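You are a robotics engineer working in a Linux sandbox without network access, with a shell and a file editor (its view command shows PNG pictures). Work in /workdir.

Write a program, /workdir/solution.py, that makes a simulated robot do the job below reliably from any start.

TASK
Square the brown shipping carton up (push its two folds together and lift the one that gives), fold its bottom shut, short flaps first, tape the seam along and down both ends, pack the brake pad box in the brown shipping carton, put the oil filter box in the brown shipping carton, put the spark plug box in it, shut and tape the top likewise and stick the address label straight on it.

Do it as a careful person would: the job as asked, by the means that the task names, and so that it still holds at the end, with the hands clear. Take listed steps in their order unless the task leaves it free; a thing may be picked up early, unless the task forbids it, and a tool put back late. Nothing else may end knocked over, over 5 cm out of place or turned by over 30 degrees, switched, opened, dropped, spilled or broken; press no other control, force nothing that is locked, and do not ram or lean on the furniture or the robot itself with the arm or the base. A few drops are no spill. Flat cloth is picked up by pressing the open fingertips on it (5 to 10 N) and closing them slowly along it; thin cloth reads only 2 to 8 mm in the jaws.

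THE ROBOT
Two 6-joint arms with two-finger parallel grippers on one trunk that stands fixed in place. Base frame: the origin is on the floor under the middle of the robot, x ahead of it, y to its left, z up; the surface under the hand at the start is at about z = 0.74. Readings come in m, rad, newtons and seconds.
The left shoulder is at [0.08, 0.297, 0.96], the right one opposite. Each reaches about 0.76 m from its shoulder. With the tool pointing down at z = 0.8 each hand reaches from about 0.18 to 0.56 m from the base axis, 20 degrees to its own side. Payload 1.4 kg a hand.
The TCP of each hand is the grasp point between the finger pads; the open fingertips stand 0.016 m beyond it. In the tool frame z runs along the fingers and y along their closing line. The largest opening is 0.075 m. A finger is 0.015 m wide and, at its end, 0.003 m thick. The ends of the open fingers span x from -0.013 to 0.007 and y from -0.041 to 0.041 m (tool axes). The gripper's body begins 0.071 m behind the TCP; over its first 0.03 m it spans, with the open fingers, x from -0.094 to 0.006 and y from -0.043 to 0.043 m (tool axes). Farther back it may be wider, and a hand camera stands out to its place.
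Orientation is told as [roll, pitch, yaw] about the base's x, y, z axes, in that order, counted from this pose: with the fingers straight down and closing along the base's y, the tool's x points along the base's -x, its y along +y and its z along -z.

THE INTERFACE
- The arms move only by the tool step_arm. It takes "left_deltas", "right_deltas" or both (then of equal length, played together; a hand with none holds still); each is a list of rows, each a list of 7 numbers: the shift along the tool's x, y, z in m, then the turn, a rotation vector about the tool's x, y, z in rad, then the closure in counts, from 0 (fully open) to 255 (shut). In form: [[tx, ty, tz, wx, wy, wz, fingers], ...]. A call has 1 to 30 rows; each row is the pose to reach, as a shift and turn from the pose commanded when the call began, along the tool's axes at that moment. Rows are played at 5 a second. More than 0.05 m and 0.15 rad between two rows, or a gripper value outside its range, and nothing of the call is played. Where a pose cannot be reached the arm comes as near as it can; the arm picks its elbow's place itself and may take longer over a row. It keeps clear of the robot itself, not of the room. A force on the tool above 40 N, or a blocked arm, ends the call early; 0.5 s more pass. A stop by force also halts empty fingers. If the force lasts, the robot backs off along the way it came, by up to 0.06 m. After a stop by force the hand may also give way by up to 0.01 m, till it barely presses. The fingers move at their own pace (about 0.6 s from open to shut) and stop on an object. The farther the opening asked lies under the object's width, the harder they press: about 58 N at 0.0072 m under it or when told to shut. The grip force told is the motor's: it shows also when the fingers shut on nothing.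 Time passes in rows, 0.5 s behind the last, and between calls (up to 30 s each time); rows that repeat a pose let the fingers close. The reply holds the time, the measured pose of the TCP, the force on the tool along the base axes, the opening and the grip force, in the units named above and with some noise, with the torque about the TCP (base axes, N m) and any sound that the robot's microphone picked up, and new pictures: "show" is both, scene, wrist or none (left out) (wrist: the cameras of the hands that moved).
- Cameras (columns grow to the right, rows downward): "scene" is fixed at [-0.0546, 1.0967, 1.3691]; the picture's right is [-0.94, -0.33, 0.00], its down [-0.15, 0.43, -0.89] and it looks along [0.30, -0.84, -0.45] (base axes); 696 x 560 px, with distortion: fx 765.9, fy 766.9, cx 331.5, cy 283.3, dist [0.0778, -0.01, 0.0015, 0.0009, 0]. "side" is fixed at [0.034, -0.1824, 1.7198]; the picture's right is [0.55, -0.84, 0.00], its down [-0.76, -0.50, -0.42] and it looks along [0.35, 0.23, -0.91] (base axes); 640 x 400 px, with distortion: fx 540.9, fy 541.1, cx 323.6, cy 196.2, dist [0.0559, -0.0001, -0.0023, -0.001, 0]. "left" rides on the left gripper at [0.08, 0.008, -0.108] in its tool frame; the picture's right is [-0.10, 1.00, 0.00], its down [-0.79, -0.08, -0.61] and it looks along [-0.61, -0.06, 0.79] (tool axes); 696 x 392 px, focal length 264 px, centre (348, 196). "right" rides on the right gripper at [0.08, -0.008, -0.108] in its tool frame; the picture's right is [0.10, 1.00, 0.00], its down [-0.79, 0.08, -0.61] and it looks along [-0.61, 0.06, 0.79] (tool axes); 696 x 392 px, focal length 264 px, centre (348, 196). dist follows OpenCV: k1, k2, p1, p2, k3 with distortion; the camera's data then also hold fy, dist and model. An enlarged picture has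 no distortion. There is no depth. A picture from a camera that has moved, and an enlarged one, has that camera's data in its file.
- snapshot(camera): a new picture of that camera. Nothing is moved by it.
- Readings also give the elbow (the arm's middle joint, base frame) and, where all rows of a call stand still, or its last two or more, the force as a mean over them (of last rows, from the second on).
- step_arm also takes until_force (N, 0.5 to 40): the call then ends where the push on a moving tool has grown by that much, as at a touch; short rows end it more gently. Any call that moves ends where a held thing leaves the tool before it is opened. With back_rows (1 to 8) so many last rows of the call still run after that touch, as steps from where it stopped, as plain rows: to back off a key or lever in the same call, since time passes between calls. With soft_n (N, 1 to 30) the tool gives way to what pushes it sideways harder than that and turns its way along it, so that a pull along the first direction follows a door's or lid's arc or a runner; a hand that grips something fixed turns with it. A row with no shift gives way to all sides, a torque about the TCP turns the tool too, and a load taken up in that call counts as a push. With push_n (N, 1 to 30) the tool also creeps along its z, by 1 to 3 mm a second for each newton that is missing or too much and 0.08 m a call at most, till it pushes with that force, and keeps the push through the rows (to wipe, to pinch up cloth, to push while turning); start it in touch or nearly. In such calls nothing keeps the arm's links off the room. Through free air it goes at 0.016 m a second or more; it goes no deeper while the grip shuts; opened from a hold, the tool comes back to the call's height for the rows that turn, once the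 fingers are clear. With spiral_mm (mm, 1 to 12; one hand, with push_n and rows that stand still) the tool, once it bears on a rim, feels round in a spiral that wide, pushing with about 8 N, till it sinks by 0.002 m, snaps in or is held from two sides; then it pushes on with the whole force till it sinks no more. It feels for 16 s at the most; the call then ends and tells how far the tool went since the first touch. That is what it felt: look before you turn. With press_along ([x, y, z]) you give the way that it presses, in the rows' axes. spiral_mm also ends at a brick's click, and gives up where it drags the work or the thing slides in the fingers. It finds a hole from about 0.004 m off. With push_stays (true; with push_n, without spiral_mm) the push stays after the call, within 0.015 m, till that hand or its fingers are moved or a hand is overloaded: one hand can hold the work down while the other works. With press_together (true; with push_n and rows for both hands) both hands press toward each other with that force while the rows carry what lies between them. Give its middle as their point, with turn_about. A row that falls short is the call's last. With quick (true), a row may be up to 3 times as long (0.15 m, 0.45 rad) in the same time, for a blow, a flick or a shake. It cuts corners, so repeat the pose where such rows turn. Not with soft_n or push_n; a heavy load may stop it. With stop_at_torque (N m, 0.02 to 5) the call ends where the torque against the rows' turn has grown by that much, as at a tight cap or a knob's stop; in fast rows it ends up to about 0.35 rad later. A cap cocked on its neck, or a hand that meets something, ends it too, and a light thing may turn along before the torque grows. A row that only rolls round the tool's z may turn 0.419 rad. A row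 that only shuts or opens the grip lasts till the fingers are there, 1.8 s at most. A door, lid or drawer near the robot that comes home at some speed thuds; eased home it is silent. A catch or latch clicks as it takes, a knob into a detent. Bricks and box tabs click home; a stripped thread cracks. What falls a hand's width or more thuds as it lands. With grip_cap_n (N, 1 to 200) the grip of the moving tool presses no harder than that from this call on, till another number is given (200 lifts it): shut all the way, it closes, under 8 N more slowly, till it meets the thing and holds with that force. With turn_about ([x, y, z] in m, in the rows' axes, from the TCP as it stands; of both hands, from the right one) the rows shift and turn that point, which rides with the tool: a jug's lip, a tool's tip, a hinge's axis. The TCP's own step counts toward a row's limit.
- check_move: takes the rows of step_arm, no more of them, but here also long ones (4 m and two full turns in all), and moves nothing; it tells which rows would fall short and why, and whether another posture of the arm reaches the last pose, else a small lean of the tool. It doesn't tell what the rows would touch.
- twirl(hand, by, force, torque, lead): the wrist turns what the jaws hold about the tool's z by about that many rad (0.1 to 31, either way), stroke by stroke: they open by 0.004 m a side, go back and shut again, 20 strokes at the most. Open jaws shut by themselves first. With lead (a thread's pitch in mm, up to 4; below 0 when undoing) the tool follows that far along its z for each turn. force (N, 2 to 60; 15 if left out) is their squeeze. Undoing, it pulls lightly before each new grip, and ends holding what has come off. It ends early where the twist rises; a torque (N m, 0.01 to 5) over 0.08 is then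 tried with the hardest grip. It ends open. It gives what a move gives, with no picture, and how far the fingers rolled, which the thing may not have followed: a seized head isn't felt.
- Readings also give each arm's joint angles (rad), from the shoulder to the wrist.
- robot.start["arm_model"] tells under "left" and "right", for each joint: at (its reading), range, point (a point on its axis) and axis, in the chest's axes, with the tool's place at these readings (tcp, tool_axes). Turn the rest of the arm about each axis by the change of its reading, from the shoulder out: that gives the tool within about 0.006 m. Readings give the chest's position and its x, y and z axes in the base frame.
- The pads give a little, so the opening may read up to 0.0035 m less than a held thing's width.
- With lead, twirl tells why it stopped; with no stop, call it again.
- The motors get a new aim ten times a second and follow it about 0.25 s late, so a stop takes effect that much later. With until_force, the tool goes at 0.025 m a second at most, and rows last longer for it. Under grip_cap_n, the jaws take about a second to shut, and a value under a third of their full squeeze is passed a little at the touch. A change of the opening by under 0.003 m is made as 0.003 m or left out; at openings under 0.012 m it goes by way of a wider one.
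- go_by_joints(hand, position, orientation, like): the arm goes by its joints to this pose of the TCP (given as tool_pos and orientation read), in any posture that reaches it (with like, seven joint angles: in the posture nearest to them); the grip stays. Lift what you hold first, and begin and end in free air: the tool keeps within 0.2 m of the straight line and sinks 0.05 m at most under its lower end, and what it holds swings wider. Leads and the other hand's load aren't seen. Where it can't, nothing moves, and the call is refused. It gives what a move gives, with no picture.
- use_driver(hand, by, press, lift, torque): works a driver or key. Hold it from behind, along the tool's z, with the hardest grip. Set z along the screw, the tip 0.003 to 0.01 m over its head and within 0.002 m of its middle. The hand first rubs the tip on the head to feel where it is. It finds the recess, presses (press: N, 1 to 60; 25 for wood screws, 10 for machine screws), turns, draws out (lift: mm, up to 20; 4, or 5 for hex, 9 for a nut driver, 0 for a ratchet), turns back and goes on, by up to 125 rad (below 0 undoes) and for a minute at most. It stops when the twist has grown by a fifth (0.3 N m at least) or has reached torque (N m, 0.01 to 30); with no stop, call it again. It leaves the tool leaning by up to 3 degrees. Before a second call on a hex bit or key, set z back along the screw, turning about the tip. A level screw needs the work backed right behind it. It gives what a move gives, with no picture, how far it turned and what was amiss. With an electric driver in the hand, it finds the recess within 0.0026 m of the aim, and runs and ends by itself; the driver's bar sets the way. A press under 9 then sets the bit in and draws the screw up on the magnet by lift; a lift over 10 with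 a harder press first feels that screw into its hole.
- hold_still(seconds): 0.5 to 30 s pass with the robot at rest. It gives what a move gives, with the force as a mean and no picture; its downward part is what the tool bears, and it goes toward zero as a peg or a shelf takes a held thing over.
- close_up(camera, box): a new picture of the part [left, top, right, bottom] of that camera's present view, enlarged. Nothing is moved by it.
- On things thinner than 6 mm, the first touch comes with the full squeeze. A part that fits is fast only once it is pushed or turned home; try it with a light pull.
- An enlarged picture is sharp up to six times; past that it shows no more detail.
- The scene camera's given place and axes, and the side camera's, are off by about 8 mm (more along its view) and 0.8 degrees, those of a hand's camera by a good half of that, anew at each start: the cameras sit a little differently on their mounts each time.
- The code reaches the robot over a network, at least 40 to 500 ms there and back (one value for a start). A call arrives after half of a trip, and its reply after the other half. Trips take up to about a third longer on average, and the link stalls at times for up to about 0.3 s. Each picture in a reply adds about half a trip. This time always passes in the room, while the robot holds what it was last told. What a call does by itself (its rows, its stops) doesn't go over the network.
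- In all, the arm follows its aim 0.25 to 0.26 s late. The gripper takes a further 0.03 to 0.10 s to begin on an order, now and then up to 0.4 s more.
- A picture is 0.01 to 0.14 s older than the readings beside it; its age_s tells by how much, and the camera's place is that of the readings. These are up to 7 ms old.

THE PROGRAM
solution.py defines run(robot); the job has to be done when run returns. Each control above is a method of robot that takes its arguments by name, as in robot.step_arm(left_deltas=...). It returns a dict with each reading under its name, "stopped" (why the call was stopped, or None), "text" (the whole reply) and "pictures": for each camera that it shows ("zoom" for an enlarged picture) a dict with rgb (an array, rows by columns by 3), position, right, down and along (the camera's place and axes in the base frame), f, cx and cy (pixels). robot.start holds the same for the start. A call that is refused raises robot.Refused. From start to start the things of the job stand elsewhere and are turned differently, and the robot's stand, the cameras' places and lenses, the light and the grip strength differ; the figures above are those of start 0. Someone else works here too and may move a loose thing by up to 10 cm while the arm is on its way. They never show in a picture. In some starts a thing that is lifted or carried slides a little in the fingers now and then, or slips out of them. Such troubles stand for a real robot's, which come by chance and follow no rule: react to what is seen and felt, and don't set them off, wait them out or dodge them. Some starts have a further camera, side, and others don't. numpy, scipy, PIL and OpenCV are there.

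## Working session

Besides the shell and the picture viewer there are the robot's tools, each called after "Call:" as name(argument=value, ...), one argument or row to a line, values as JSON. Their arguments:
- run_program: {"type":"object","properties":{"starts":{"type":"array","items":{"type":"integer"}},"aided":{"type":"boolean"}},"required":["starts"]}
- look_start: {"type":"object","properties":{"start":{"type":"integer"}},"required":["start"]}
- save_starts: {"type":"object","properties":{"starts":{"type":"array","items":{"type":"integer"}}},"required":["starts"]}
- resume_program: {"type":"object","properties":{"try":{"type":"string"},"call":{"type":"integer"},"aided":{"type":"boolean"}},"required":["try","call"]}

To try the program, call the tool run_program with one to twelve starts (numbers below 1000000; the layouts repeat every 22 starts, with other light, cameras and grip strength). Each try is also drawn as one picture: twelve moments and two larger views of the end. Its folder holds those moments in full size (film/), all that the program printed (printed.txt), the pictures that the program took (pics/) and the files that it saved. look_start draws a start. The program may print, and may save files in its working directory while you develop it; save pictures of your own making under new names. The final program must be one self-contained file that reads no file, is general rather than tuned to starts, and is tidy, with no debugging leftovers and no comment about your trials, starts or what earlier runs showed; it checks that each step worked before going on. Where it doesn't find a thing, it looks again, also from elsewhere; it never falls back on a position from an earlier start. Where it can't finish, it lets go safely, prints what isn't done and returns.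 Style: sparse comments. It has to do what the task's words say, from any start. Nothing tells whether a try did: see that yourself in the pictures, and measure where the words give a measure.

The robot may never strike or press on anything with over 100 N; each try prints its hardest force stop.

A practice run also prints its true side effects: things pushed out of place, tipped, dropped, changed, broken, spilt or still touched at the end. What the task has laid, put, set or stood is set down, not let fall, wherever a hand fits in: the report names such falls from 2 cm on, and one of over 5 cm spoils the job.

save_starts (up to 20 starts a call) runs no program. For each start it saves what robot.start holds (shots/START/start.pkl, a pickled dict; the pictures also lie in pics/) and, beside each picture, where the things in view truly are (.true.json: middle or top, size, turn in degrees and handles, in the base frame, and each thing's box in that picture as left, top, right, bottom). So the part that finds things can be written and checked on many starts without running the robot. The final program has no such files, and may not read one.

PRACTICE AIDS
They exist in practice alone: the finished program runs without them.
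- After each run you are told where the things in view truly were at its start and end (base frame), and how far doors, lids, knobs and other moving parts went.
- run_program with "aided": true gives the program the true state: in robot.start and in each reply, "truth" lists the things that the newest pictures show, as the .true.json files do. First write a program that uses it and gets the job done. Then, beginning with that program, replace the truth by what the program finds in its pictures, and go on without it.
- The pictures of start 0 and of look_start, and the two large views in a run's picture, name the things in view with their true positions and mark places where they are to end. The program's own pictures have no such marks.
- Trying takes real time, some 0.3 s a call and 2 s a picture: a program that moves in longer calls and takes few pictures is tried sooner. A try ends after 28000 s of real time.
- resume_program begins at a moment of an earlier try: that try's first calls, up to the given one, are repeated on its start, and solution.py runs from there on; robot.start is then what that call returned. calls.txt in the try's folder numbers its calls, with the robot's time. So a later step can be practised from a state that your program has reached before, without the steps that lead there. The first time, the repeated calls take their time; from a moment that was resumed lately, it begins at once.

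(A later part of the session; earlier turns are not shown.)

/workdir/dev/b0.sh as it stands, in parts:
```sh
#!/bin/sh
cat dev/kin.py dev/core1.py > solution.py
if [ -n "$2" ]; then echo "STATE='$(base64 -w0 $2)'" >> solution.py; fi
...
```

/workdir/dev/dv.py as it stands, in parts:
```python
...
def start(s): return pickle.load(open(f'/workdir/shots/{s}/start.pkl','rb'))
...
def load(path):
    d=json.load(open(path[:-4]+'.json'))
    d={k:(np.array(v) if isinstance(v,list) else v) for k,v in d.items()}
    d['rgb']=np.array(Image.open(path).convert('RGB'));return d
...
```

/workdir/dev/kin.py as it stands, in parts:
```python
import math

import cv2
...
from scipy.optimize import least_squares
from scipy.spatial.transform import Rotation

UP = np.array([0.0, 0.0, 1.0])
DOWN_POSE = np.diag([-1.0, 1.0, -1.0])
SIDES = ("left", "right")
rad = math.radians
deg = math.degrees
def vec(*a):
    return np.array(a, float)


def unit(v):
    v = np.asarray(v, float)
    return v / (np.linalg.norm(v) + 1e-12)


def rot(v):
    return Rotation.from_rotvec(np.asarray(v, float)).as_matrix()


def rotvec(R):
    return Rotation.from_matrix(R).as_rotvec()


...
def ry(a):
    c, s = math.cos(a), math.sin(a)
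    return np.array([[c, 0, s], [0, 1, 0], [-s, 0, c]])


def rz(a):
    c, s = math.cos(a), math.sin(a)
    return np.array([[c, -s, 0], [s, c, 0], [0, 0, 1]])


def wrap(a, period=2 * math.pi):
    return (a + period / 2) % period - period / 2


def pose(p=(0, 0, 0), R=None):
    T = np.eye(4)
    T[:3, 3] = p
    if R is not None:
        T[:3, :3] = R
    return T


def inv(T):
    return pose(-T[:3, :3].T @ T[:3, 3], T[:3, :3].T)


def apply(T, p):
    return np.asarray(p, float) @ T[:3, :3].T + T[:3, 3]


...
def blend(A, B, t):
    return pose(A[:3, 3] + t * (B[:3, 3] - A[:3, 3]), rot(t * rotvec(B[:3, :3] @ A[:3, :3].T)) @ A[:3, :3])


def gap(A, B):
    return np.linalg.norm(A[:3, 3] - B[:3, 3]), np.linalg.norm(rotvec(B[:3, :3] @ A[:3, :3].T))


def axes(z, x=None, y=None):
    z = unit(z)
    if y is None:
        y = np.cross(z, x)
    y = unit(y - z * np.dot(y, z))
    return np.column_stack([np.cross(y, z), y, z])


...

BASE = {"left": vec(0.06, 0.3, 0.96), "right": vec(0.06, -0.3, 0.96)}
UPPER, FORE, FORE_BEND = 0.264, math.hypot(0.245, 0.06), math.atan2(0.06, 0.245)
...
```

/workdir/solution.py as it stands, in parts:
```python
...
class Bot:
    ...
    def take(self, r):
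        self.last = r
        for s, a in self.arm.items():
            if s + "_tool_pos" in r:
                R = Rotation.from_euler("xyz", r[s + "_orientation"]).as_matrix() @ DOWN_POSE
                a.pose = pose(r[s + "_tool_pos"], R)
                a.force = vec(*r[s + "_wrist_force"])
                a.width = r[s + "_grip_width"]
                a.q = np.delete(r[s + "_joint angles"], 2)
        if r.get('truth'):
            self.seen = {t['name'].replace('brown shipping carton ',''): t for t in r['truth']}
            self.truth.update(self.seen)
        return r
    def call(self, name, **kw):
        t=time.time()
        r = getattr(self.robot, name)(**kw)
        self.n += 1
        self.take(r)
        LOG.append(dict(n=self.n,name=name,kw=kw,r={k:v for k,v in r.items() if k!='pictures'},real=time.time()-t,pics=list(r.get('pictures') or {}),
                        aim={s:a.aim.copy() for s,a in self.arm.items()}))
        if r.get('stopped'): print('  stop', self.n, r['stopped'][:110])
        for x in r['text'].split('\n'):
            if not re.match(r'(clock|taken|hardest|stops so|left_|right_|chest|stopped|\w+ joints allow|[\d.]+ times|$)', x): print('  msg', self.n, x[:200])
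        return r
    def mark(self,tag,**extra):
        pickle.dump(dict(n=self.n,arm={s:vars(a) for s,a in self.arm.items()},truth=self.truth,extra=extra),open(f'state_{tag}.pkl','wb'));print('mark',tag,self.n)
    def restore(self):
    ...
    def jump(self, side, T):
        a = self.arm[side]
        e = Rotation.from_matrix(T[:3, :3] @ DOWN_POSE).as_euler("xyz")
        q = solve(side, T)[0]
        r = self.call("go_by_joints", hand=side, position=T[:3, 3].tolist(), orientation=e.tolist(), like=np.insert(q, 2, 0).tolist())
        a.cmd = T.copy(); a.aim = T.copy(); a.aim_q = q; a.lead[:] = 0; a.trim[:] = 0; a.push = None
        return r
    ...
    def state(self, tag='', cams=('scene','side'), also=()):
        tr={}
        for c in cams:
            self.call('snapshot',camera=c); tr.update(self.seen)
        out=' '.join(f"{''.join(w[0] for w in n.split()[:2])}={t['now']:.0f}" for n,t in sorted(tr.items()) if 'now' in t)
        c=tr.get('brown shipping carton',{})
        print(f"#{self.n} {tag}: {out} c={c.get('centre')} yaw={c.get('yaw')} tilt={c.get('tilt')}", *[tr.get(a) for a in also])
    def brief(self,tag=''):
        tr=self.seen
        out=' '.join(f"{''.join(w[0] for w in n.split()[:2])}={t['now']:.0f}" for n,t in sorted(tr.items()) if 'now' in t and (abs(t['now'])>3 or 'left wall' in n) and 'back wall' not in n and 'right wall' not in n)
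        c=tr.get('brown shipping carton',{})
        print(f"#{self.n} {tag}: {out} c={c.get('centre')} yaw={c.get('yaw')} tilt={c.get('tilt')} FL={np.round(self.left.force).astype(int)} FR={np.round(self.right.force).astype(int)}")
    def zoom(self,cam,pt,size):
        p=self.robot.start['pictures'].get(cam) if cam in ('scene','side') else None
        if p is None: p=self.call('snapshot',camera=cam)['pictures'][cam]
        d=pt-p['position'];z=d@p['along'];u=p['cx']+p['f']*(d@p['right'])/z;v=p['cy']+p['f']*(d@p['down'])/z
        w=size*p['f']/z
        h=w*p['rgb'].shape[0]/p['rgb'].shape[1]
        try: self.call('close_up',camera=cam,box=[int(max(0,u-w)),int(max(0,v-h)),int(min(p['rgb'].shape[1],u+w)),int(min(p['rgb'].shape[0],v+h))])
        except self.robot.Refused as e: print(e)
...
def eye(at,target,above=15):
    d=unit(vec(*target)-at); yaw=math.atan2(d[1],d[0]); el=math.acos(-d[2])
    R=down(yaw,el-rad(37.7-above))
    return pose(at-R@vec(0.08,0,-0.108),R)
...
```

View /workdir/tmp/a.png

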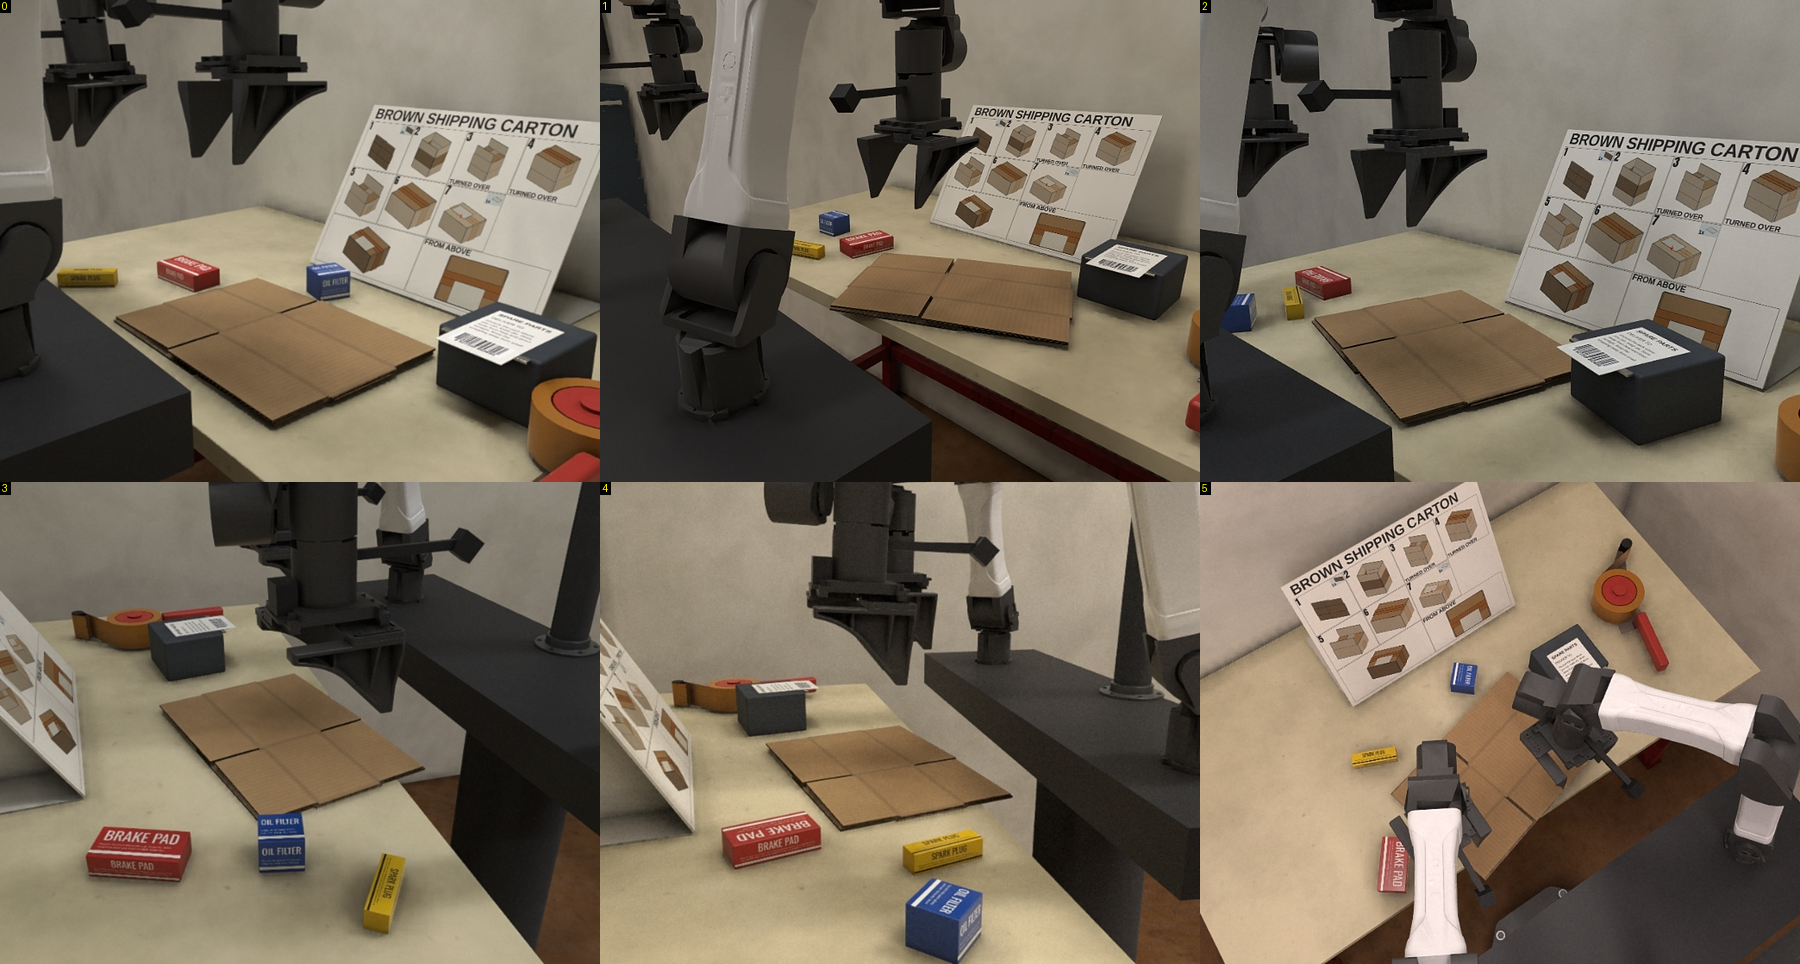

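```bash
mkdir -p /workdir/src && cd /workdir && python3 - <<'E'
k=open('dev/kin.py').read()
geom=k[:k.index('BASE = {')].rstrip()+'\n'
geom=geom.replace("import math\n","import itertools\nimport math\n")
geom+='''

def heading(angle):
    return vec(math.cos(angle), math.sin(angle), 0)


def azimuth(v):
    return math.atan2(v[1], v[0])
'''
open('src/a_geom.py','w').write(geom)
E
cat > src/b_arm.py <<'E'


# ---------------------------------------------------------------- kinematics

BASE = {"left": vec(0.06, 0.3, 0.96), "right": vec(0.06, -0.3, 0.96)}
SIGN = {"left": 1.0, "right": -1.0}
OTHER = {"left": "right", "right": "left"}
UPPER, FORE, FORE_BEND = 0.264, math.hypot(0.245, 0.06), math.atan2(0.06, 0.245)
WRIST, HAND, OFFSET = 0.074, 0.1663, 0.044
LOW = vec(-2.583, -1.536, 0.035, -1.536, 0.035, -2.059)
HIGH = vec(3.019, 2.059, 3.054, 1.536, 3.107, 2.059)
TIP = vec(-0.002, 0, 0.016)


def links(side, q):
    """Shoulder, elbow, wrist and hand joints, the hand joint's axis and the tool's pose, for rows of joint angles."""
    q = np.atleast_2d(q)
    s = SIGN[side]
    yaw, fore = -s * q[:, 0], q[:, 1] + q[:, 2] - FORE_BEND
    pitch = q[:, 1] + q[:, 2] + q[:, 3] - math.pi

    def leaning(a):
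        return np.stack([np.sin(a) * np.cos(yaw), np.sin(a) * np.sin(yaw), np.cos(a)], -1)

    shoulder = BASE[side] + 0.02 * leaning(0 * yaw + math.pi / 2)
    elbow = shoulder + UPPER * leaning(q[:, 1])
    wrist = elbow + FORE * leaning(fore)
    cross = wrist - WRIST * leaning(pitch)
    R = Rotation.from_euler("ZYX", np.stack([yaw, pitch, s * (q[:, 4] - math.pi / 2)], -1))
    R = (R * Rotation.from_euler("z", s * q[:, 5:6])).as_matrix()
    T = np.tile(np.eye(4), (len(q), 1, 1))
    T[:, :3, :3] = R @ DOWN_POSE
    T[:, :3, 3] = cross + R @ vec(-OFFSET, 0, -HAND)
    return shoulder, elbow, wrist, cross, leaning(pitch + math.pi / 2), T


def tool(side, q):
    return links(side, q)[-1][0]


def solve(side, T):
    """Joint angles for a tool pose, and how far (rad) they stay inside the arm's limits."""
    s = SIGN[side]
    R = T[:3, :3]
    c = T[:3, 3] - OFFSET * R[:, 0] - HAND * R[:, 2] - BASE[side]
    yaw = math.atan2(c[1], c[0])
    M = rz(-yaw) @ R @ DOWN_POSE
    pitch = math.atan2(M[0, 2], M[2, 2])
    roll = -math.asin(max(-1.0, min(1.0, M[1, 2])))
    spin = math.atan2(M[1, 0], M[1, 1])
    r = math.hypot(c[0], c[1]) - 0.02 + WRIST * math.sin(pitch)
    h = c[2] + WRIST * math.cos(pitch)
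    d = math.hypot(r, h)
    cosine = (d * d - UPPER ** 2 - FORE ** 2) / (2 * UPPER * FORE)
    bend = math.acos(max(-1.0, min(1.0, cosine)))
    lean = math.atan2(r, h) - math.atan2(FORE * math.sin(bend), UPPER + FORE * math.cos(bend))
    elbow = bend + FORE_BEND
    q = vec(-s * yaw, lean, elbow, wrap(pitch - lean - elbow + math.pi), math.pi / 2 + s * roll, s * spin)
    return q, min((q - LOW).min(), (HIGH - q).min(), (UPPER + FORE - d) * 12)


def jacobian(side, q):
    """How the TCP shifts and turns with each joint."""
    T = links(side, q + 1e-5 * np.eye(7, 6, -1))[-1]
    D = T[1:, :3, :3] @ T[0, :3, :3].T
    return np.vstack([(T[1:, :3, 3] - T[0, :3, 3]).T, D[:, 2, 1], D[:, 0, 2], D[:, 1, 0]]) / 1e-5


def tip_at(point, R, at=TIP):
    return pose(point - R @ at, R)


# ---------------------------------------------------------------- shapes and free paths

TABLE = 0.74
FINGER = np.array([(-0.006, 0.003, 0.013, 0.003), (0.003, 0.003, 0.013, 0.003),
                   (-0.008, 0.004, 0.003, 0.004), (0.002, 0.004, 0.003, 0.004),
                   (-0.009, 0.006, -0.01, 0.006), (0, 0.006, -0.01, 0.006),
                   (-0.012, 0.009, -0.024, 0.009), (-0.003, 0.009, -0.024, 0.009),
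                   (-0.018, 0.013, -0.04, 0.013), (-0.007, 0.013, -0.04, 0.013),
                   (-0.035, 0.016, -0.056, 0.016), (-0.01, 0.016, -0.056, 0.016)]
                  + [(x, y, -0.068, 0.011) for x in (-0.083, -0.06, -0.035, -0.005) for y in (0.011, 0.028)])
PALM = np.array([(x, y, -0.084, 0.014) for x in np.linspace(-0.08, -0.008, 4) for y in np.linspace(-0.032, 0.032, 4)]
                + [(-OFFSET, 0, z, 0.032) for z in (-0.115, -0.145, -0.175)]
                + [(-0.083, 0, -0.11, 0.015), (0.087, 0, -0.117, 0.025)]
                + [(x, 0, -0.126, 0.009) for x in (0.005, 0.025, 0.045, 0.065)])
FIXED = {"table": (pose((0.8, 0, TABLE - 0.5)), vec(0.7, 1.2, 0.5)),
         "platform": (pose((-0.05, 0, 0.845)), vec(0.215, 0.44, 0.035)),
         "post": (pose((-0.02, 0, 1.3)), vec(0.05, 0.05, 0.45)),
         "left base": (pose((0.06, 0.3, 0.93)), vec(0.055, 0.05, 0.07)),
         "right base": (pose((0.06, -0.3, 0.93)), vec(0.055, 0.05, 0.07))}


def hand_balls(width):
    finger = FINGER + (0, width / 2, 0, 0)
    return np.vstack([finger, finger * (1, -1, 1, 1), PALM])


def arm_balls(side, q, carried, whole=False):
    """Centres and radii of balls that cover the arm and the balls that ride with the tool."""
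    shoulder, elbow, wrist, cross, axis, T = links(side, q)
    P = [cross + 0.06 * axis, (cross + wrist) / 2 + 0.035 * axis, wrist]
    P += [elbow + t * (wrist - elbow) for t in (0, 0.2, 0.4, 0.6, 0.8)]
    radii = [0.038, 0.035, 0.038, 0.048, 0.043, 0.038, 0.035, 0.035]
    if whole:
        P += [shoulder + t * (elbow - shoulder) for t in (0.2, 0.4, 0.6, 0.8)]
        radii += [0.04] * 4
    hand = carried[:, :3] @ T[:, :3, :3].transpose(0, 2, 1) + T[:, None, :3, 3]
    return np.concatenate([hand, np.stack(P, 1)], 1), np.r_[carried[:, 3], radii]


def box_distance(points, box):
    T, half = box
    out = np.abs((points - T[:3, 3]) @ T[:3, :3]) - half
    return np.linalg.norm(np.maximum(out, 0), axis=-1) + np.minimum(out.max(-1), 0)


def ball_distance(points, radii, others, other_radii):
    d = np.linalg.norm(points[..., :, None, :] - others[..., None, :, :], axis=-1)
    return (d - radii[:, None] - other_radii).min((-1, -2))


def duration(q0, q1):
    return float(np.linalg.norm((q1 - q0) * (2.0, 1.8, 1.8, 1.4, 1.4, 1.3)))


def between(q0, q1):
    return q0 + np.linspace(0, 1, 2 + int(duration(q0, q1) / 0.09))[:, None] * (q1 - q0)


def free_path(side, q0, q1, room, margin=0.03):
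    """Joint waypoints round the obstacles; room gives the distance to each of them for rows of joint angles."""
    ends = room(np.array([q0, q1]))
    need = np.minimum(margin, ends - 0.003)
    rng = np.random.default_rng(0)
    nodes, known = [q0, q1], {}

    def passable(i, j):
        if (i, j) not in known:
            Q = between(nodes[i], nodes[j])
            away = np.minimum(*(end + 0.03 * np.abs(Q - q).sum(1)[:, None] for end, q in zip(need, (q0, q1))))
            known[i, j] = known[j, i] = bool((room(Q) > np.minimum(margin, away)).all())
        return known[i, j]

    for _ in range(8):
        cost = np.array([[duration(a, b) + 0.3 for b in nodes] for a in nodes])
        for (i, j), free in known.items():
            cost[i, j] *= free
        for _ in range(80):
            before = dijkstra(cost, indices=1, return_predecessors=True)[1]
            if before[0] < 0:
                break
            path = [0]
            while path[-1] != 1:
                path.append(before[path[-1]])
            blocked = next((e for e in zip(path, path[1:]) if not passable(*e)), None)
            if blocked is None:
                return [nodes[i] for i in path]
            cost[blocked] = cost[blocked[::-1]] = 0
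        fresh = []
        for t in rng.choice([0, 0, 0.3, 0.5, 0.7, 1, 1], 60):
            T = tool(side, q0 + t * (q1 - q0))
            size = rng.uniform(0.15, 1)
            shift = rng.normal(0, 0.06, 3) + rng.uniform(0, 0.2) * UP - rng.uniform(0, 0.12) * T[:3, 2]
            q, slack = solve(side, pose(T[:3, 3] + size * shift, rot(size * rng.normal(0, 0.2, 3)) @ T[:3, :3]))
            if slack > 0.08:
                fresh.append(q)
        if fresh:
            nodes += [q for q, d in zip(fresh, room(np.array(fresh))) if d.min() > margin][:25]
    return None
E
sed -i 's/^from scipy.spatial.transform/from scipy.sparse.csgraph import dijkstra\nfrom scipy.spatial.transform/' src/a_geom.py
cat > src/c_motion.py <<'E'


# ---------------------------------------------------------------- moving the soft arms

GAIN = vec(80, 80, 80, 10, 10, 10)
BAND = np.radians([0.2, 1.15, 0.9, 0.7, 0.6, 0.55])
OPEN, SHUT = 0.075, 0.0


class Failed(Exception):
    pass


class Arm:
    """One arm's readings and aim; commands lead the aim by the joints' friction and by their give under load."""

    def __init__(self, side):
        self.side = side
        self.lead, self.trim = np.zeros(6), np.zeros(6)
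        self.push, self.push_at = np.zeros(3), TIP
        self.weight, self.weight_at = 0.0, TIP
        self.carried = np.zeros((0, 4))
        self.opening = OPEN

    def read(self, reply):
        side = self.side
        R = Rotation.from_euler("xyz", reply[side + "_orientation"]).as_matrix() @ DOWN_POSE
        self.pose = pose(reply[side + "_tool_pos"], R)
        self.q = np.delete(reply[side + "_joint angles"], 2)
        self.force = vec(*reply[side + "_wrist_force"])
        self.width = reply[side + "_grip_width"]

    def rest_at(self, T):
        self.command, self.aim, self.aim_q = T, T, solve(self.side, T)[0]
        self.lead, self.trim, self.push = np.zeros(6), np.zeros(6), np.zeros(3)

    def command_for(self, T, push):
        q = solve(self.side, T)[0]
        self.lead = np.clip(self.lead + (q - self.aim_q) / 0.004, -1, 1)
        self.aim, self.aim_q = T, q
        R, lift = T[:3, :3], self.weight * UP
        wrench = np.r_[push + lift, np.cross(R @ self.push_at, push) + np.cross(R @ self.weight_at, lift)]
        q = q + self.lead * BAND + self.trim + jacobian(self.side, q).T @ wrench / GAIN
        return tool(self.side, np.clip(q, np.maximum(LOW, (-9, -9, 0.35, -9, -9, -9)) + 0.02, HIGH - 0.02))

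    def balls(self, width=None):
        return np.vstack([hand_balls(max(self.width, self.opening) if width is None else width), self.carried])

    @property
    def tip(self):
        return apply(self.pose, TIP)


class Body:
    def __init__(self, robot):
        self.robot = robot
        self.arm = {side: Arm(side) for side in SIDES}
        self.left, self.right = self.arm["left"], self.arm["right"]
        self.boxes = dict(FIXED)
        for arm in self.arm.values():
            arm.read(robot.start)
            arm.rest_at(arm.pose)

    def call(self, name, **args):
        reply = getattr(self.robot, name)(**args)
        if "left_tool_pos" in reply:
            for arm in self.arm.values():
                arm.read(reply)
        return reply

    def home(self, side):
        """Makes the arm's commanded pose known by sending it, by its joints, to where it is."""
        arm = self.arm[side]
        T = arm.pose
        angles = Rotation.from_matrix(T[:3, :3] @ DOWN_POSE).as_euler("xyz")
        self.call("go_by_joints", hand=side, position=T[:3, 3].tolist(), orientation=angles.tolist(),
                  like=np.insert(arm.q, 2, 0).tolist())
        arm.rest_at(T)

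    def room(self, side, ignore=(), width=None, other=None, alone=False):
        """A function that gives the arm's distance to each obstacle for rows of joint angles."""
        boxes = [box for name, box in self.boxes.items() if not name.startswith(tuple(ignore))]
        mate = self.arm[OTHER[side]]
        others, other_radii = arm_balls(mate.side, mate.aim_q if other is None else other, mate.balls(), whole=True)
        carried = self.arm[side].balls(width)

        def distances(Q):
            points, radii = arm_balls(side, Q, carried)
            out = [(box_distance(points, box) - radii).min(1) for box in boxes]
            return np.stack(out if alone else out + [ball_distance(points, radii, others, other_radii)], 1)
        return distances

    def merit(self, side, poses, ignore=(), width=None, alone=True):
        """How well poses suit the arm: 1 with ample room and reach, below 0 where they are impossible."""
        solved = [solve(side, T) for T in poses]
        slack = min(s for _, s in solved) / 0.35
        if slack < 0:
            return slack - 1
        return min(1.0, slack, self.room(side, ignore, width, alone=alone)(np.array([q for q, _ in solved])).min() / 0.025)

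    def best(self, side, options, poses_of, **room):
        """The earliest of the options whose poses suit the arm about best."""
        merits = [self.merit(side, poses_of(option), **room) - 0.002 * k for k, option in enumerate(options)]
        k = int(np.argmax(merits))
        return options[k], merits[k]

    def play(self, rows, hold, pushes=None, **args):
        """Plays aims row by row; returns False if the robot stopped early."""
        commands = {}
        for side, aims in rows.items():
            arm = self.arm[side]
            start, arm.push = arm.push, (pushes or {}).get(side, arm.push)
            commands[side] = [arm.command] + [arm.command_for(T, start + (arm.push - start) * (k + 1) / len(aims))
                                              for k, T in enumerate(aims)]
        fine = {side: [] for side in rows}
        for k in range(len(next(iter(rows.values())))):
            gaps = np.array([gap(c[k], c[k + 1]) for c in commands.values()])
            n = max(1, math.ceil((gaps / (0.049, 0.147)).max()))
            for side, c in commands.items():
                fine[side] += [blend(c[k], c[k + 1], (i + 1) / n) for i in range(n)]
        fine = {side: c + c[-1:] * hold for side, c in fine.items()}
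        for first in range(0, len(next(iter(fine.values()))), 30):
            for side, c in fine.items():
                arm = self.arm[side]
                steps = [inv(arm.command) @ T for T in c[first:first + 30]]
                closure = round(255 * (1 - arm.opening / OPEN))
                args[side + "_deltas"] = [[*D[:3, 3].tolist(), *rotvec(D[:3, :3]).tolist(), closure] for D in steps]
                arm.command = c[first:first + 30][-1]
            if self.call("step_arm", **args)["stopped"]:
                for side in rows:
                    self.arm[side].rest_at(self.arm[side].pose)
                return False
        return True

    def move(self, left=None, right=None, speed=0.12, spin=0.6, hold=0, grip=None, push=None, rows=1, **args):
        """Straight moves through poses, for one hand or for both in step."""
        paths = {side: p if isinstance(p, list) else [p] for side, p in zip(SIDES, (left, right)) if p is not None}
        for side in [*(grip or {}), *(push or {})]:
            paths.setdefault(side, [self.arm[side].aim])
            self.arm[side].opening = (grip or {}).get(side, self.arm[side].opening)
        aims = {side: [self.arm[side].aim] for side in paths}
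        for k in range(max(len(p) for p in paths.values())):
            legs = {side: (aims[side][-1], p[min(k, len(p) - 1)]) for side, p in paths.items()}
            n = max(rows, math.ceil(5 * (np.array([gap(*leg) for leg in legs.values()]) / (speed, spin)).max() - 1e-6))
            for side, leg in legs.items():
                aims[side] += [blend(*leg, (i + 1) / n) for i in range(n)]
        return self.play({side: a[1:] for side, a in aims.items()}, hold, push, **args)

    def settle(self, *sides, tolerance=0.003):
        for _ in range(3):
            off = [self.arm[side] for side in sides
                   if (np.array(gap(self.arm[side].aim, self.arm[side].pose)) > (tolerance, 8 * tolerance)).any()]
            if not off:
                return
            for arm in off:
                error = arm.aim_q - arm.q
                arm.lead = np.clip(arm.lead + error / 0.004, -1, 1)
                arm.trim = np.clip(arm.trim + 0.7 * error, -0.06, 0.06)
            self.move(**{arm.side: arm.aim for arm in off}, hold=1)

    def go(self, left=None, right=None, grip=None, ignore=(), pace=1.0, settle=True):
        """Takes one hand or both through free air to their poses."""
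        goals = {side: solve(side, T)[0] for side, T in zip(SIDES, (left, right)) if T is not None}
        for side, opening in (grip or {}).items():
            self.arm[side].opening = opening
        for _ in range(3):
            if all(self.follow(part, pace) for part in self.plan(goals, ignore)):
                if settle:
                    self.settle(*goals)
                return
        raise Failed("an arm is blocked")

    def plan(self, goals, ignore):
        for order in itertools.permutations(goals):
            paths, other = {}, None
            for side in order:
                paths[side] = free_path(side, self.arm[side].aim_q, goals[side], self.room(side, ignore, other=other))
                other = goals[side]
            if all(paths.values()):
                if len(paths) == 2:
                    balls = [arm_balls(s, self.sample(paths[s], 30), self.arm[s].balls(), whole=True) for s in SIDES]
                    apart = ball_distance(*balls[0], *balls[1])
                    if apart.min() > min(0.04, apart[0], apart[-1]) - 0.003:
                        return [paths]
                return [{side: paths[side]} for side in order]
        raise Failed("no free path for the arms")

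    @staticmethod
    def sample(path, count):
        time = np.cumsum([0] + [duration(a, b) + 1e-6 for a, b in zip(path, path[1:])])
        at = np.linspace(0, time[-1], count + 1)
        return np.stack([np.interp(at, time, column) for column in np.array(path).T], 1)

    def follow(self, paths, pace):
        steps = [sum(np.array(gap(A, B)) for A, B in itertools.pairwise(links(side, self.sample(path, 10))[-1]))
                 for side, path in paths.items()]
        count = math.ceil((np.array(steps) / (0.044, 0.13)).max() / pace + 0.01)
        for side in paths:
            self.arm[side].trim = np.zeros(6)
        return self.play({side: list(links(side, self.sample(path, count))[-1][1:]) for side, path in paths.items()},
                         1, {side: np.zeros(3) for side in paths})
E
cat > src/d_things.py <<'E'


# ---------------------------------------------------------------- the things

BOARD = 0.0037
LENGTH, WIDTH, FLAP = 0.21, 0.15, 0.0765
HINGE = {"front": 0.0506, "back": 0.0506, "left": 0.0467, "right": 0.0467}
END = {"top": 1.0, "bottom": -1.0}
GOODS = {"brake pad box": vec(0.1, 0.052, 0.028), "oil filter box": vec(0.05, 0.05, 0.042),
         "spark plug box": vec(0.088, 0.025, 0.025)}
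FEEDER = vec(0.118, 0.12, 0.075)
LABEL = vec(0.114, 0.076, 0.0)

# The gun's frame: origin under the handle's middle, x toward the roller, z up while it lies on its plate.
ROLLER, ROLLER_RADIUS = vec(0.229, -0.037, 0.029), 0.012
ROLL, ROLL_RADIUS = vec(0.125, 0.024, 0.029), 0.054
GUN_WEIGHT = 4.0
GUN_BALLS = np.array([(x, 0, 0.029, 0.018) for x in np.linspace(-0.05, 0.05, 5)]
                     + [(*(ROLL + 0.038 * heading(a))[:2], z, 0.017) for a in np.arange(8) * math.pi / 4 for z in (0.016, 0.042)]
                     + [(x, y, z, 0.013) for x, y in ((0.229, -0.037), (0.208, -0.02), (0.185, -0.02)) for z in (0.013, 0.029, 0.045)]
                     + [(0.058, y, 0.006, 0.012) for y in (0.0, 0.02, 0.04)])


class Carton:
    """Frame: origin in the middle of the walls, x toward the top, y toward the left wall, z toward the back wall."""

    def __init__(self, T, angle, flaps=None):
        self.T, self.angle = T, angle
        self.flaps = dict(flaps or {(wall, end): 0.0 for wall in HINGE for end in END})

    def corners(self):
        across, rise = vec(0, LENGTH / 2, 0), WIDTH / 2 * vec(0, -math.cos(self.angle), math.sin(self.angle))
        return [across - rise, -across - rise, rise - across, rise + across]

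    def panels(self):
        """Boxes of the walls and flaps; their x runs toward the top or the flap's edge, their z points outward."""
        out, corners = {}, self.corners()
        for k, wall in enumerate(("front", "right", "back", "left")):
            a, b = corners[k], corners[(k + 1) % 4]
            normal = np.cross(vec(1, 0, 0), unit(b - a))
            middle, half = (a + b + BOARD * normal) / 2, np.linalg.norm(b - a) / 2
            out[wall] = (self.T @ pose(middle, axes(normal, x=vec(1, 0, 0))), vec(HINGE[wall], half, BOARD / 2))
            for end, sign in END.items():
                fold, straight = self.flaps[wall, end], vec(sign, 0, 0)
                along = straight * math.cos(fold) - normal * math.sin(fold)
                R = axes(normal * math.cos(fold) + straight * math.sin(fold), x=along)
                T = pose(middle + HINGE[wall] * straight + FLAP / 2 * along, R)
                out[f"{wall} {end}"] = (self.T @ T, vec(FLAP / 2, half - 0.003, BOARD / 2))
        return out


def gun_boxes(G):
    return {"gun handle": (G @ pose((0, 0, 0.025)), vec(0.065, 0.012, 0.023)),
            "gun roll": (G @ pose(ROLL), vec(0.052, 0.052, 0.03)),
            "gun roller": (G @ pose((0.21, -0.02, 0.029)), vec(0.032, 0.03, 0.03))}


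def feeder_boxes(F):
    return {"feeder": (F @ pose((0, 0, FEEDER[2] / 2)), FEEDER / 2),
            "feeder label": (F @ pose((-0.03, 0, FEEDER[2])), vec(0.057, 0.04, 0.002))}


def leaflet_boxes(F):
    return {"leaflet": (F @ pose(R=ry(rad(27))) @ pose((0.03, 0, 0.15)), vec(0.03, 0.21, 0.15))}
E
cat > dev/hooks.py <<'E'


import base64, pickle, re, time
np.set_printoptions(precision=4, suppress=True, linewidth=200)
LOG = []
TRUTH = {}
SEEN = {}
COUNT = [0]
_call = Body.call
def note_truth(r):
    if r.get('truth') is not None:
        SEEN.clear(); SEEN.update({t['name'].replace('brown shipping carton ', ''): t for t in r['truth']}); TRUTH.update(SEEN)
def call(self, name, **kw):
    t = time.time()
    r = _call(self, name, **kw)
    COUNT[0] += 1; note_truth(r)
    LOG.append(dict(n=COUNT[0], name=name, kw=kw, r={k: v for k, v in r.items() if k != 'pictures'}, real=time.time() - t,
                    pics={k: {a: b for a, b in p.items() if a != 'rgb'} for k, p in (r.get('pictures') or {}).items()}, aim={s: a.aim.copy() for s, a in self.arm.items()}))
    if r.get('stopped'): print('  STOP', COUNT[0], r['stopped'][:90])
    for x in r['text'].split('\n'):
        if not re.match(r'(clock|taken|hardest|stops so|left_|right_|chest|stopped|\w+ joints allow|[\d.]+ times|$)', x): print('  msg', COUNT[0], x[:170])
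    return r
Body.call = call
def mark(job, tag):
    robot, job.body.robot = job.body.robot, None
    pickle.dump(dict(n=COUNT[0], job=plain(job), truth=TRUTH), open(f'state_{tag}.pkl', 'wb')); job.body.robot = robot
    print('MARK', tag, COUNT[0], 't', LOG[-1]['r']['clock'] if LOG else 0)
def plain(o):
    if type(o).__module__ == Body.__module__ and not isinstance(o, type): return {'@': type(o).__name__, 'v': {k: plain(v) for k, v in vars(o).items() if k not in ('left', 'right') and not (k == 'body' and type(o).__name__ != 'Job')}}
    if isinstance(o, dict): return {k: plain(v) for k, v in o.items()}
    if isinstance(o, list): return [plain(v) for v in o]
    return o
def unplain(d):
    if isinstance(d, dict) and '@' in d:
        o = object.__new__(globals()[d['@']]); vars(o).update({k: unplain(v) for k, v in d['v'].items()}); return o
    if isinstance(d, dict): return {k: unplain(v) for k, v in d.items()}
    if isinstance(d, list): return [unplain(v) for v in d]
    return d
def begin(robot):
    job = Job(robot)
    if 'STATE' in globals():
        import zlib
        d = pickle.loads(zlib.decompress(base64.b64decode(STATE))); COUNT[0] = d['n']; TRUTH.update(d['truth'])
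        old = unplain(d['job'])
        for s in SIDES: vars(job.body.arm[s]).update(vars(old.body.arm[s]))
        job.body.boxes = old.body.boxes
        for k, v in vars(old).items():
            if k == 'eyes': vars(job.eyes).update(vars(v))
            elif k != 'body': setattr(job, k, v)
    note_truth(robot.start)
    return job
def save(): pickle.dump(LOG, open('log.pkl', 'wb'))
def true_carton(T=None, guess=None):
    T = SEEN if T is None else T
    angle = next((rad(T[k]['now']) if k != 'back wall' else math.pi - rad(T[k]['now']) for k in ('left wall', 'right wall', 'back wall') if k in T), guess.angle if guess else rad(2))
    c = Carton(np.eye(4), angle, guess.flaps if guess else None)
    for w, e in c.flaps:
        if f'{w} {e} flap' in T: c.flaps[w, e] = rad(T[f'{w} {e} flap']['now'])
    A, B = [], []
    for k, (P, _) in c.panels().items():
        n = 'brown shipping carton' if k == 'front' else k + (' flap' if ' ' in k else ' wall')
        if n in T and (k != 'front' or T[n]['size'][2] < 0.01): A.append(P[:3, 3]); B.append(T[n]['centre'])
    if len(A) < 3: return guess
    A, B = np.array(A), np.array(B)
    R = Rotation.align_vectors(B - B.mean(0), A - A.mean(0))[0].as_matrix()
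    c.T = pose(B.mean(0) - R @ A.mean(0), R); c.res = np.abs(apply(c.T, A) - B).max()
    return c
def brief(job, tag=''):
    c = true_carton(guess=job.carton); b = job.body
    fl = ' '.join(f'{w[0]}{e[0]}={deg(a):.0f}' for (w, e), a in c.flaps.items() if abs(a) > 0.04)
    k = int(np.argmax(np.abs(c.T[2, :3])))
    print(f"#{COUNT[0]} {tag}: th={deg(c.angle):.0f} {fl} c={c.T[:3,3].round(3)} yaw={deg(azimuth(c.T[:3,1]))-90:.0f} turn={deg(math.atan2(-c.T[2,0],c.T[2,2])):.0f} tilt={deg(math.asin(c.T[2,1])):.0f} FL={b.left.force.round().astype(int)} FR={b.right.force.round().astype(int)}")
def err(arm): return f"e={np.round(1000*(arm.pose[:3,3]-arm.aim[:3,3]),1)} dq={np.round(np.degrees(arm.q-arm.aim_q),1)} F={arm.force} w={arm.width}"
def zoom(job, cam, pt, size):
    b = job.body
    p = b.robot.start['pictures'].get(cam) if cam in ('scene', 'side') else None
    if p is None: p = b.call('snapshot', camera=cam)['pictures'][cam]
    d = pt - p['position']; z = d @ p['along']; u = p['cx'] + p['f'] * (d @ p['right']) / z; v = p['cy'] + p['f'] * (d @ p['down']) / z
    w = size * p['f'] / z; h = w * p['rgb'].shape[0] / p['rgb'].shape[1]
    try: b.call('close_up', camera=cam, box=[int(max(0, u - w)), int(max(0, v - h)), int(min(p['rgb'].shape[1], u + w)), int(min(p['rgb'].shape[0], v + h))])
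    except b.robot.Refused as e: print(e)
E
cat > dev/b.sh <<'E'
#!/bin/sh
# usage: dev/b.sh experiment.py [state.pkl]
cd /workdir
cat src/[a-y]_*.py dev/hooks.py > solution.py
if [ -n "$2" ]; then python3 -c "import sys,zlib,base64;print('STATE=%r'%base64.b64encode(zlib.compress(open('$2','rb').read())).decode())" >> solution.py; fi
cat $1 >> solution.py
python3 -c "import solution"
E
cat > /tmp/t.py <<'E'
import sys;sys.path.insert(0,'/workdir/dev')
import kin,glob,time,pickle
exec(''.join(open(f).read() for f in sorted(glob.glob('/workdir/src/[a-d]_*.py')))+open('/workdir/dev/hooks.py').read())
rng=np.random.default_rng(1)
for s in SIDES:
  for _ in range(3):
    q=vec(0.1,0.3,1.7,0.8,1.5,0.2)+rng.normal(0,0.3,6)
    print(np.abs(tool(s,q)-kin.links(s,q)[-1]).max(),np.abs(solve(s,tool(s,q))[0]-q).max(),np.abs(jacobian(s,q)-kin.jacobian(s,q)).max())
L=pickle.load(open('/workdir/runs/008_start21/log.pkl','rb'));note_truth(L[-1]['r']);c=true_carton();print(c.T,c.res,deg(c.angle))
E
python3 /tmp/t.py
```

```text
3.885780586188048e-16 4.440892098500626e-16 4.4464654180842444e-11
1.249000902703301e-16 6.661338147750939e-16 6.781886163764739e-11
1.1102230246251565e-16 8.881784197001252e-16 1.2745707267391992e-11
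1.1102230246251565e-16 8.881784197001252e-16 2.220446049250313e-11
2.220446049250313e-16 1.1102230246251565e-15 2.8861315395661174e-11
4.440892098500626e-16 1.6653345369377348e-16 3.650302282665052e-11
[[ 0.9964 -0.0844  0.0006  0.3653]
 [ 0.0844  0.9964  0.0003  0.0284]
 [-0.0007 -0.0003  1.      0.8168]
 [ 0.      0.      0.      1.    ]] 0.0005842566721153686 77.9
```

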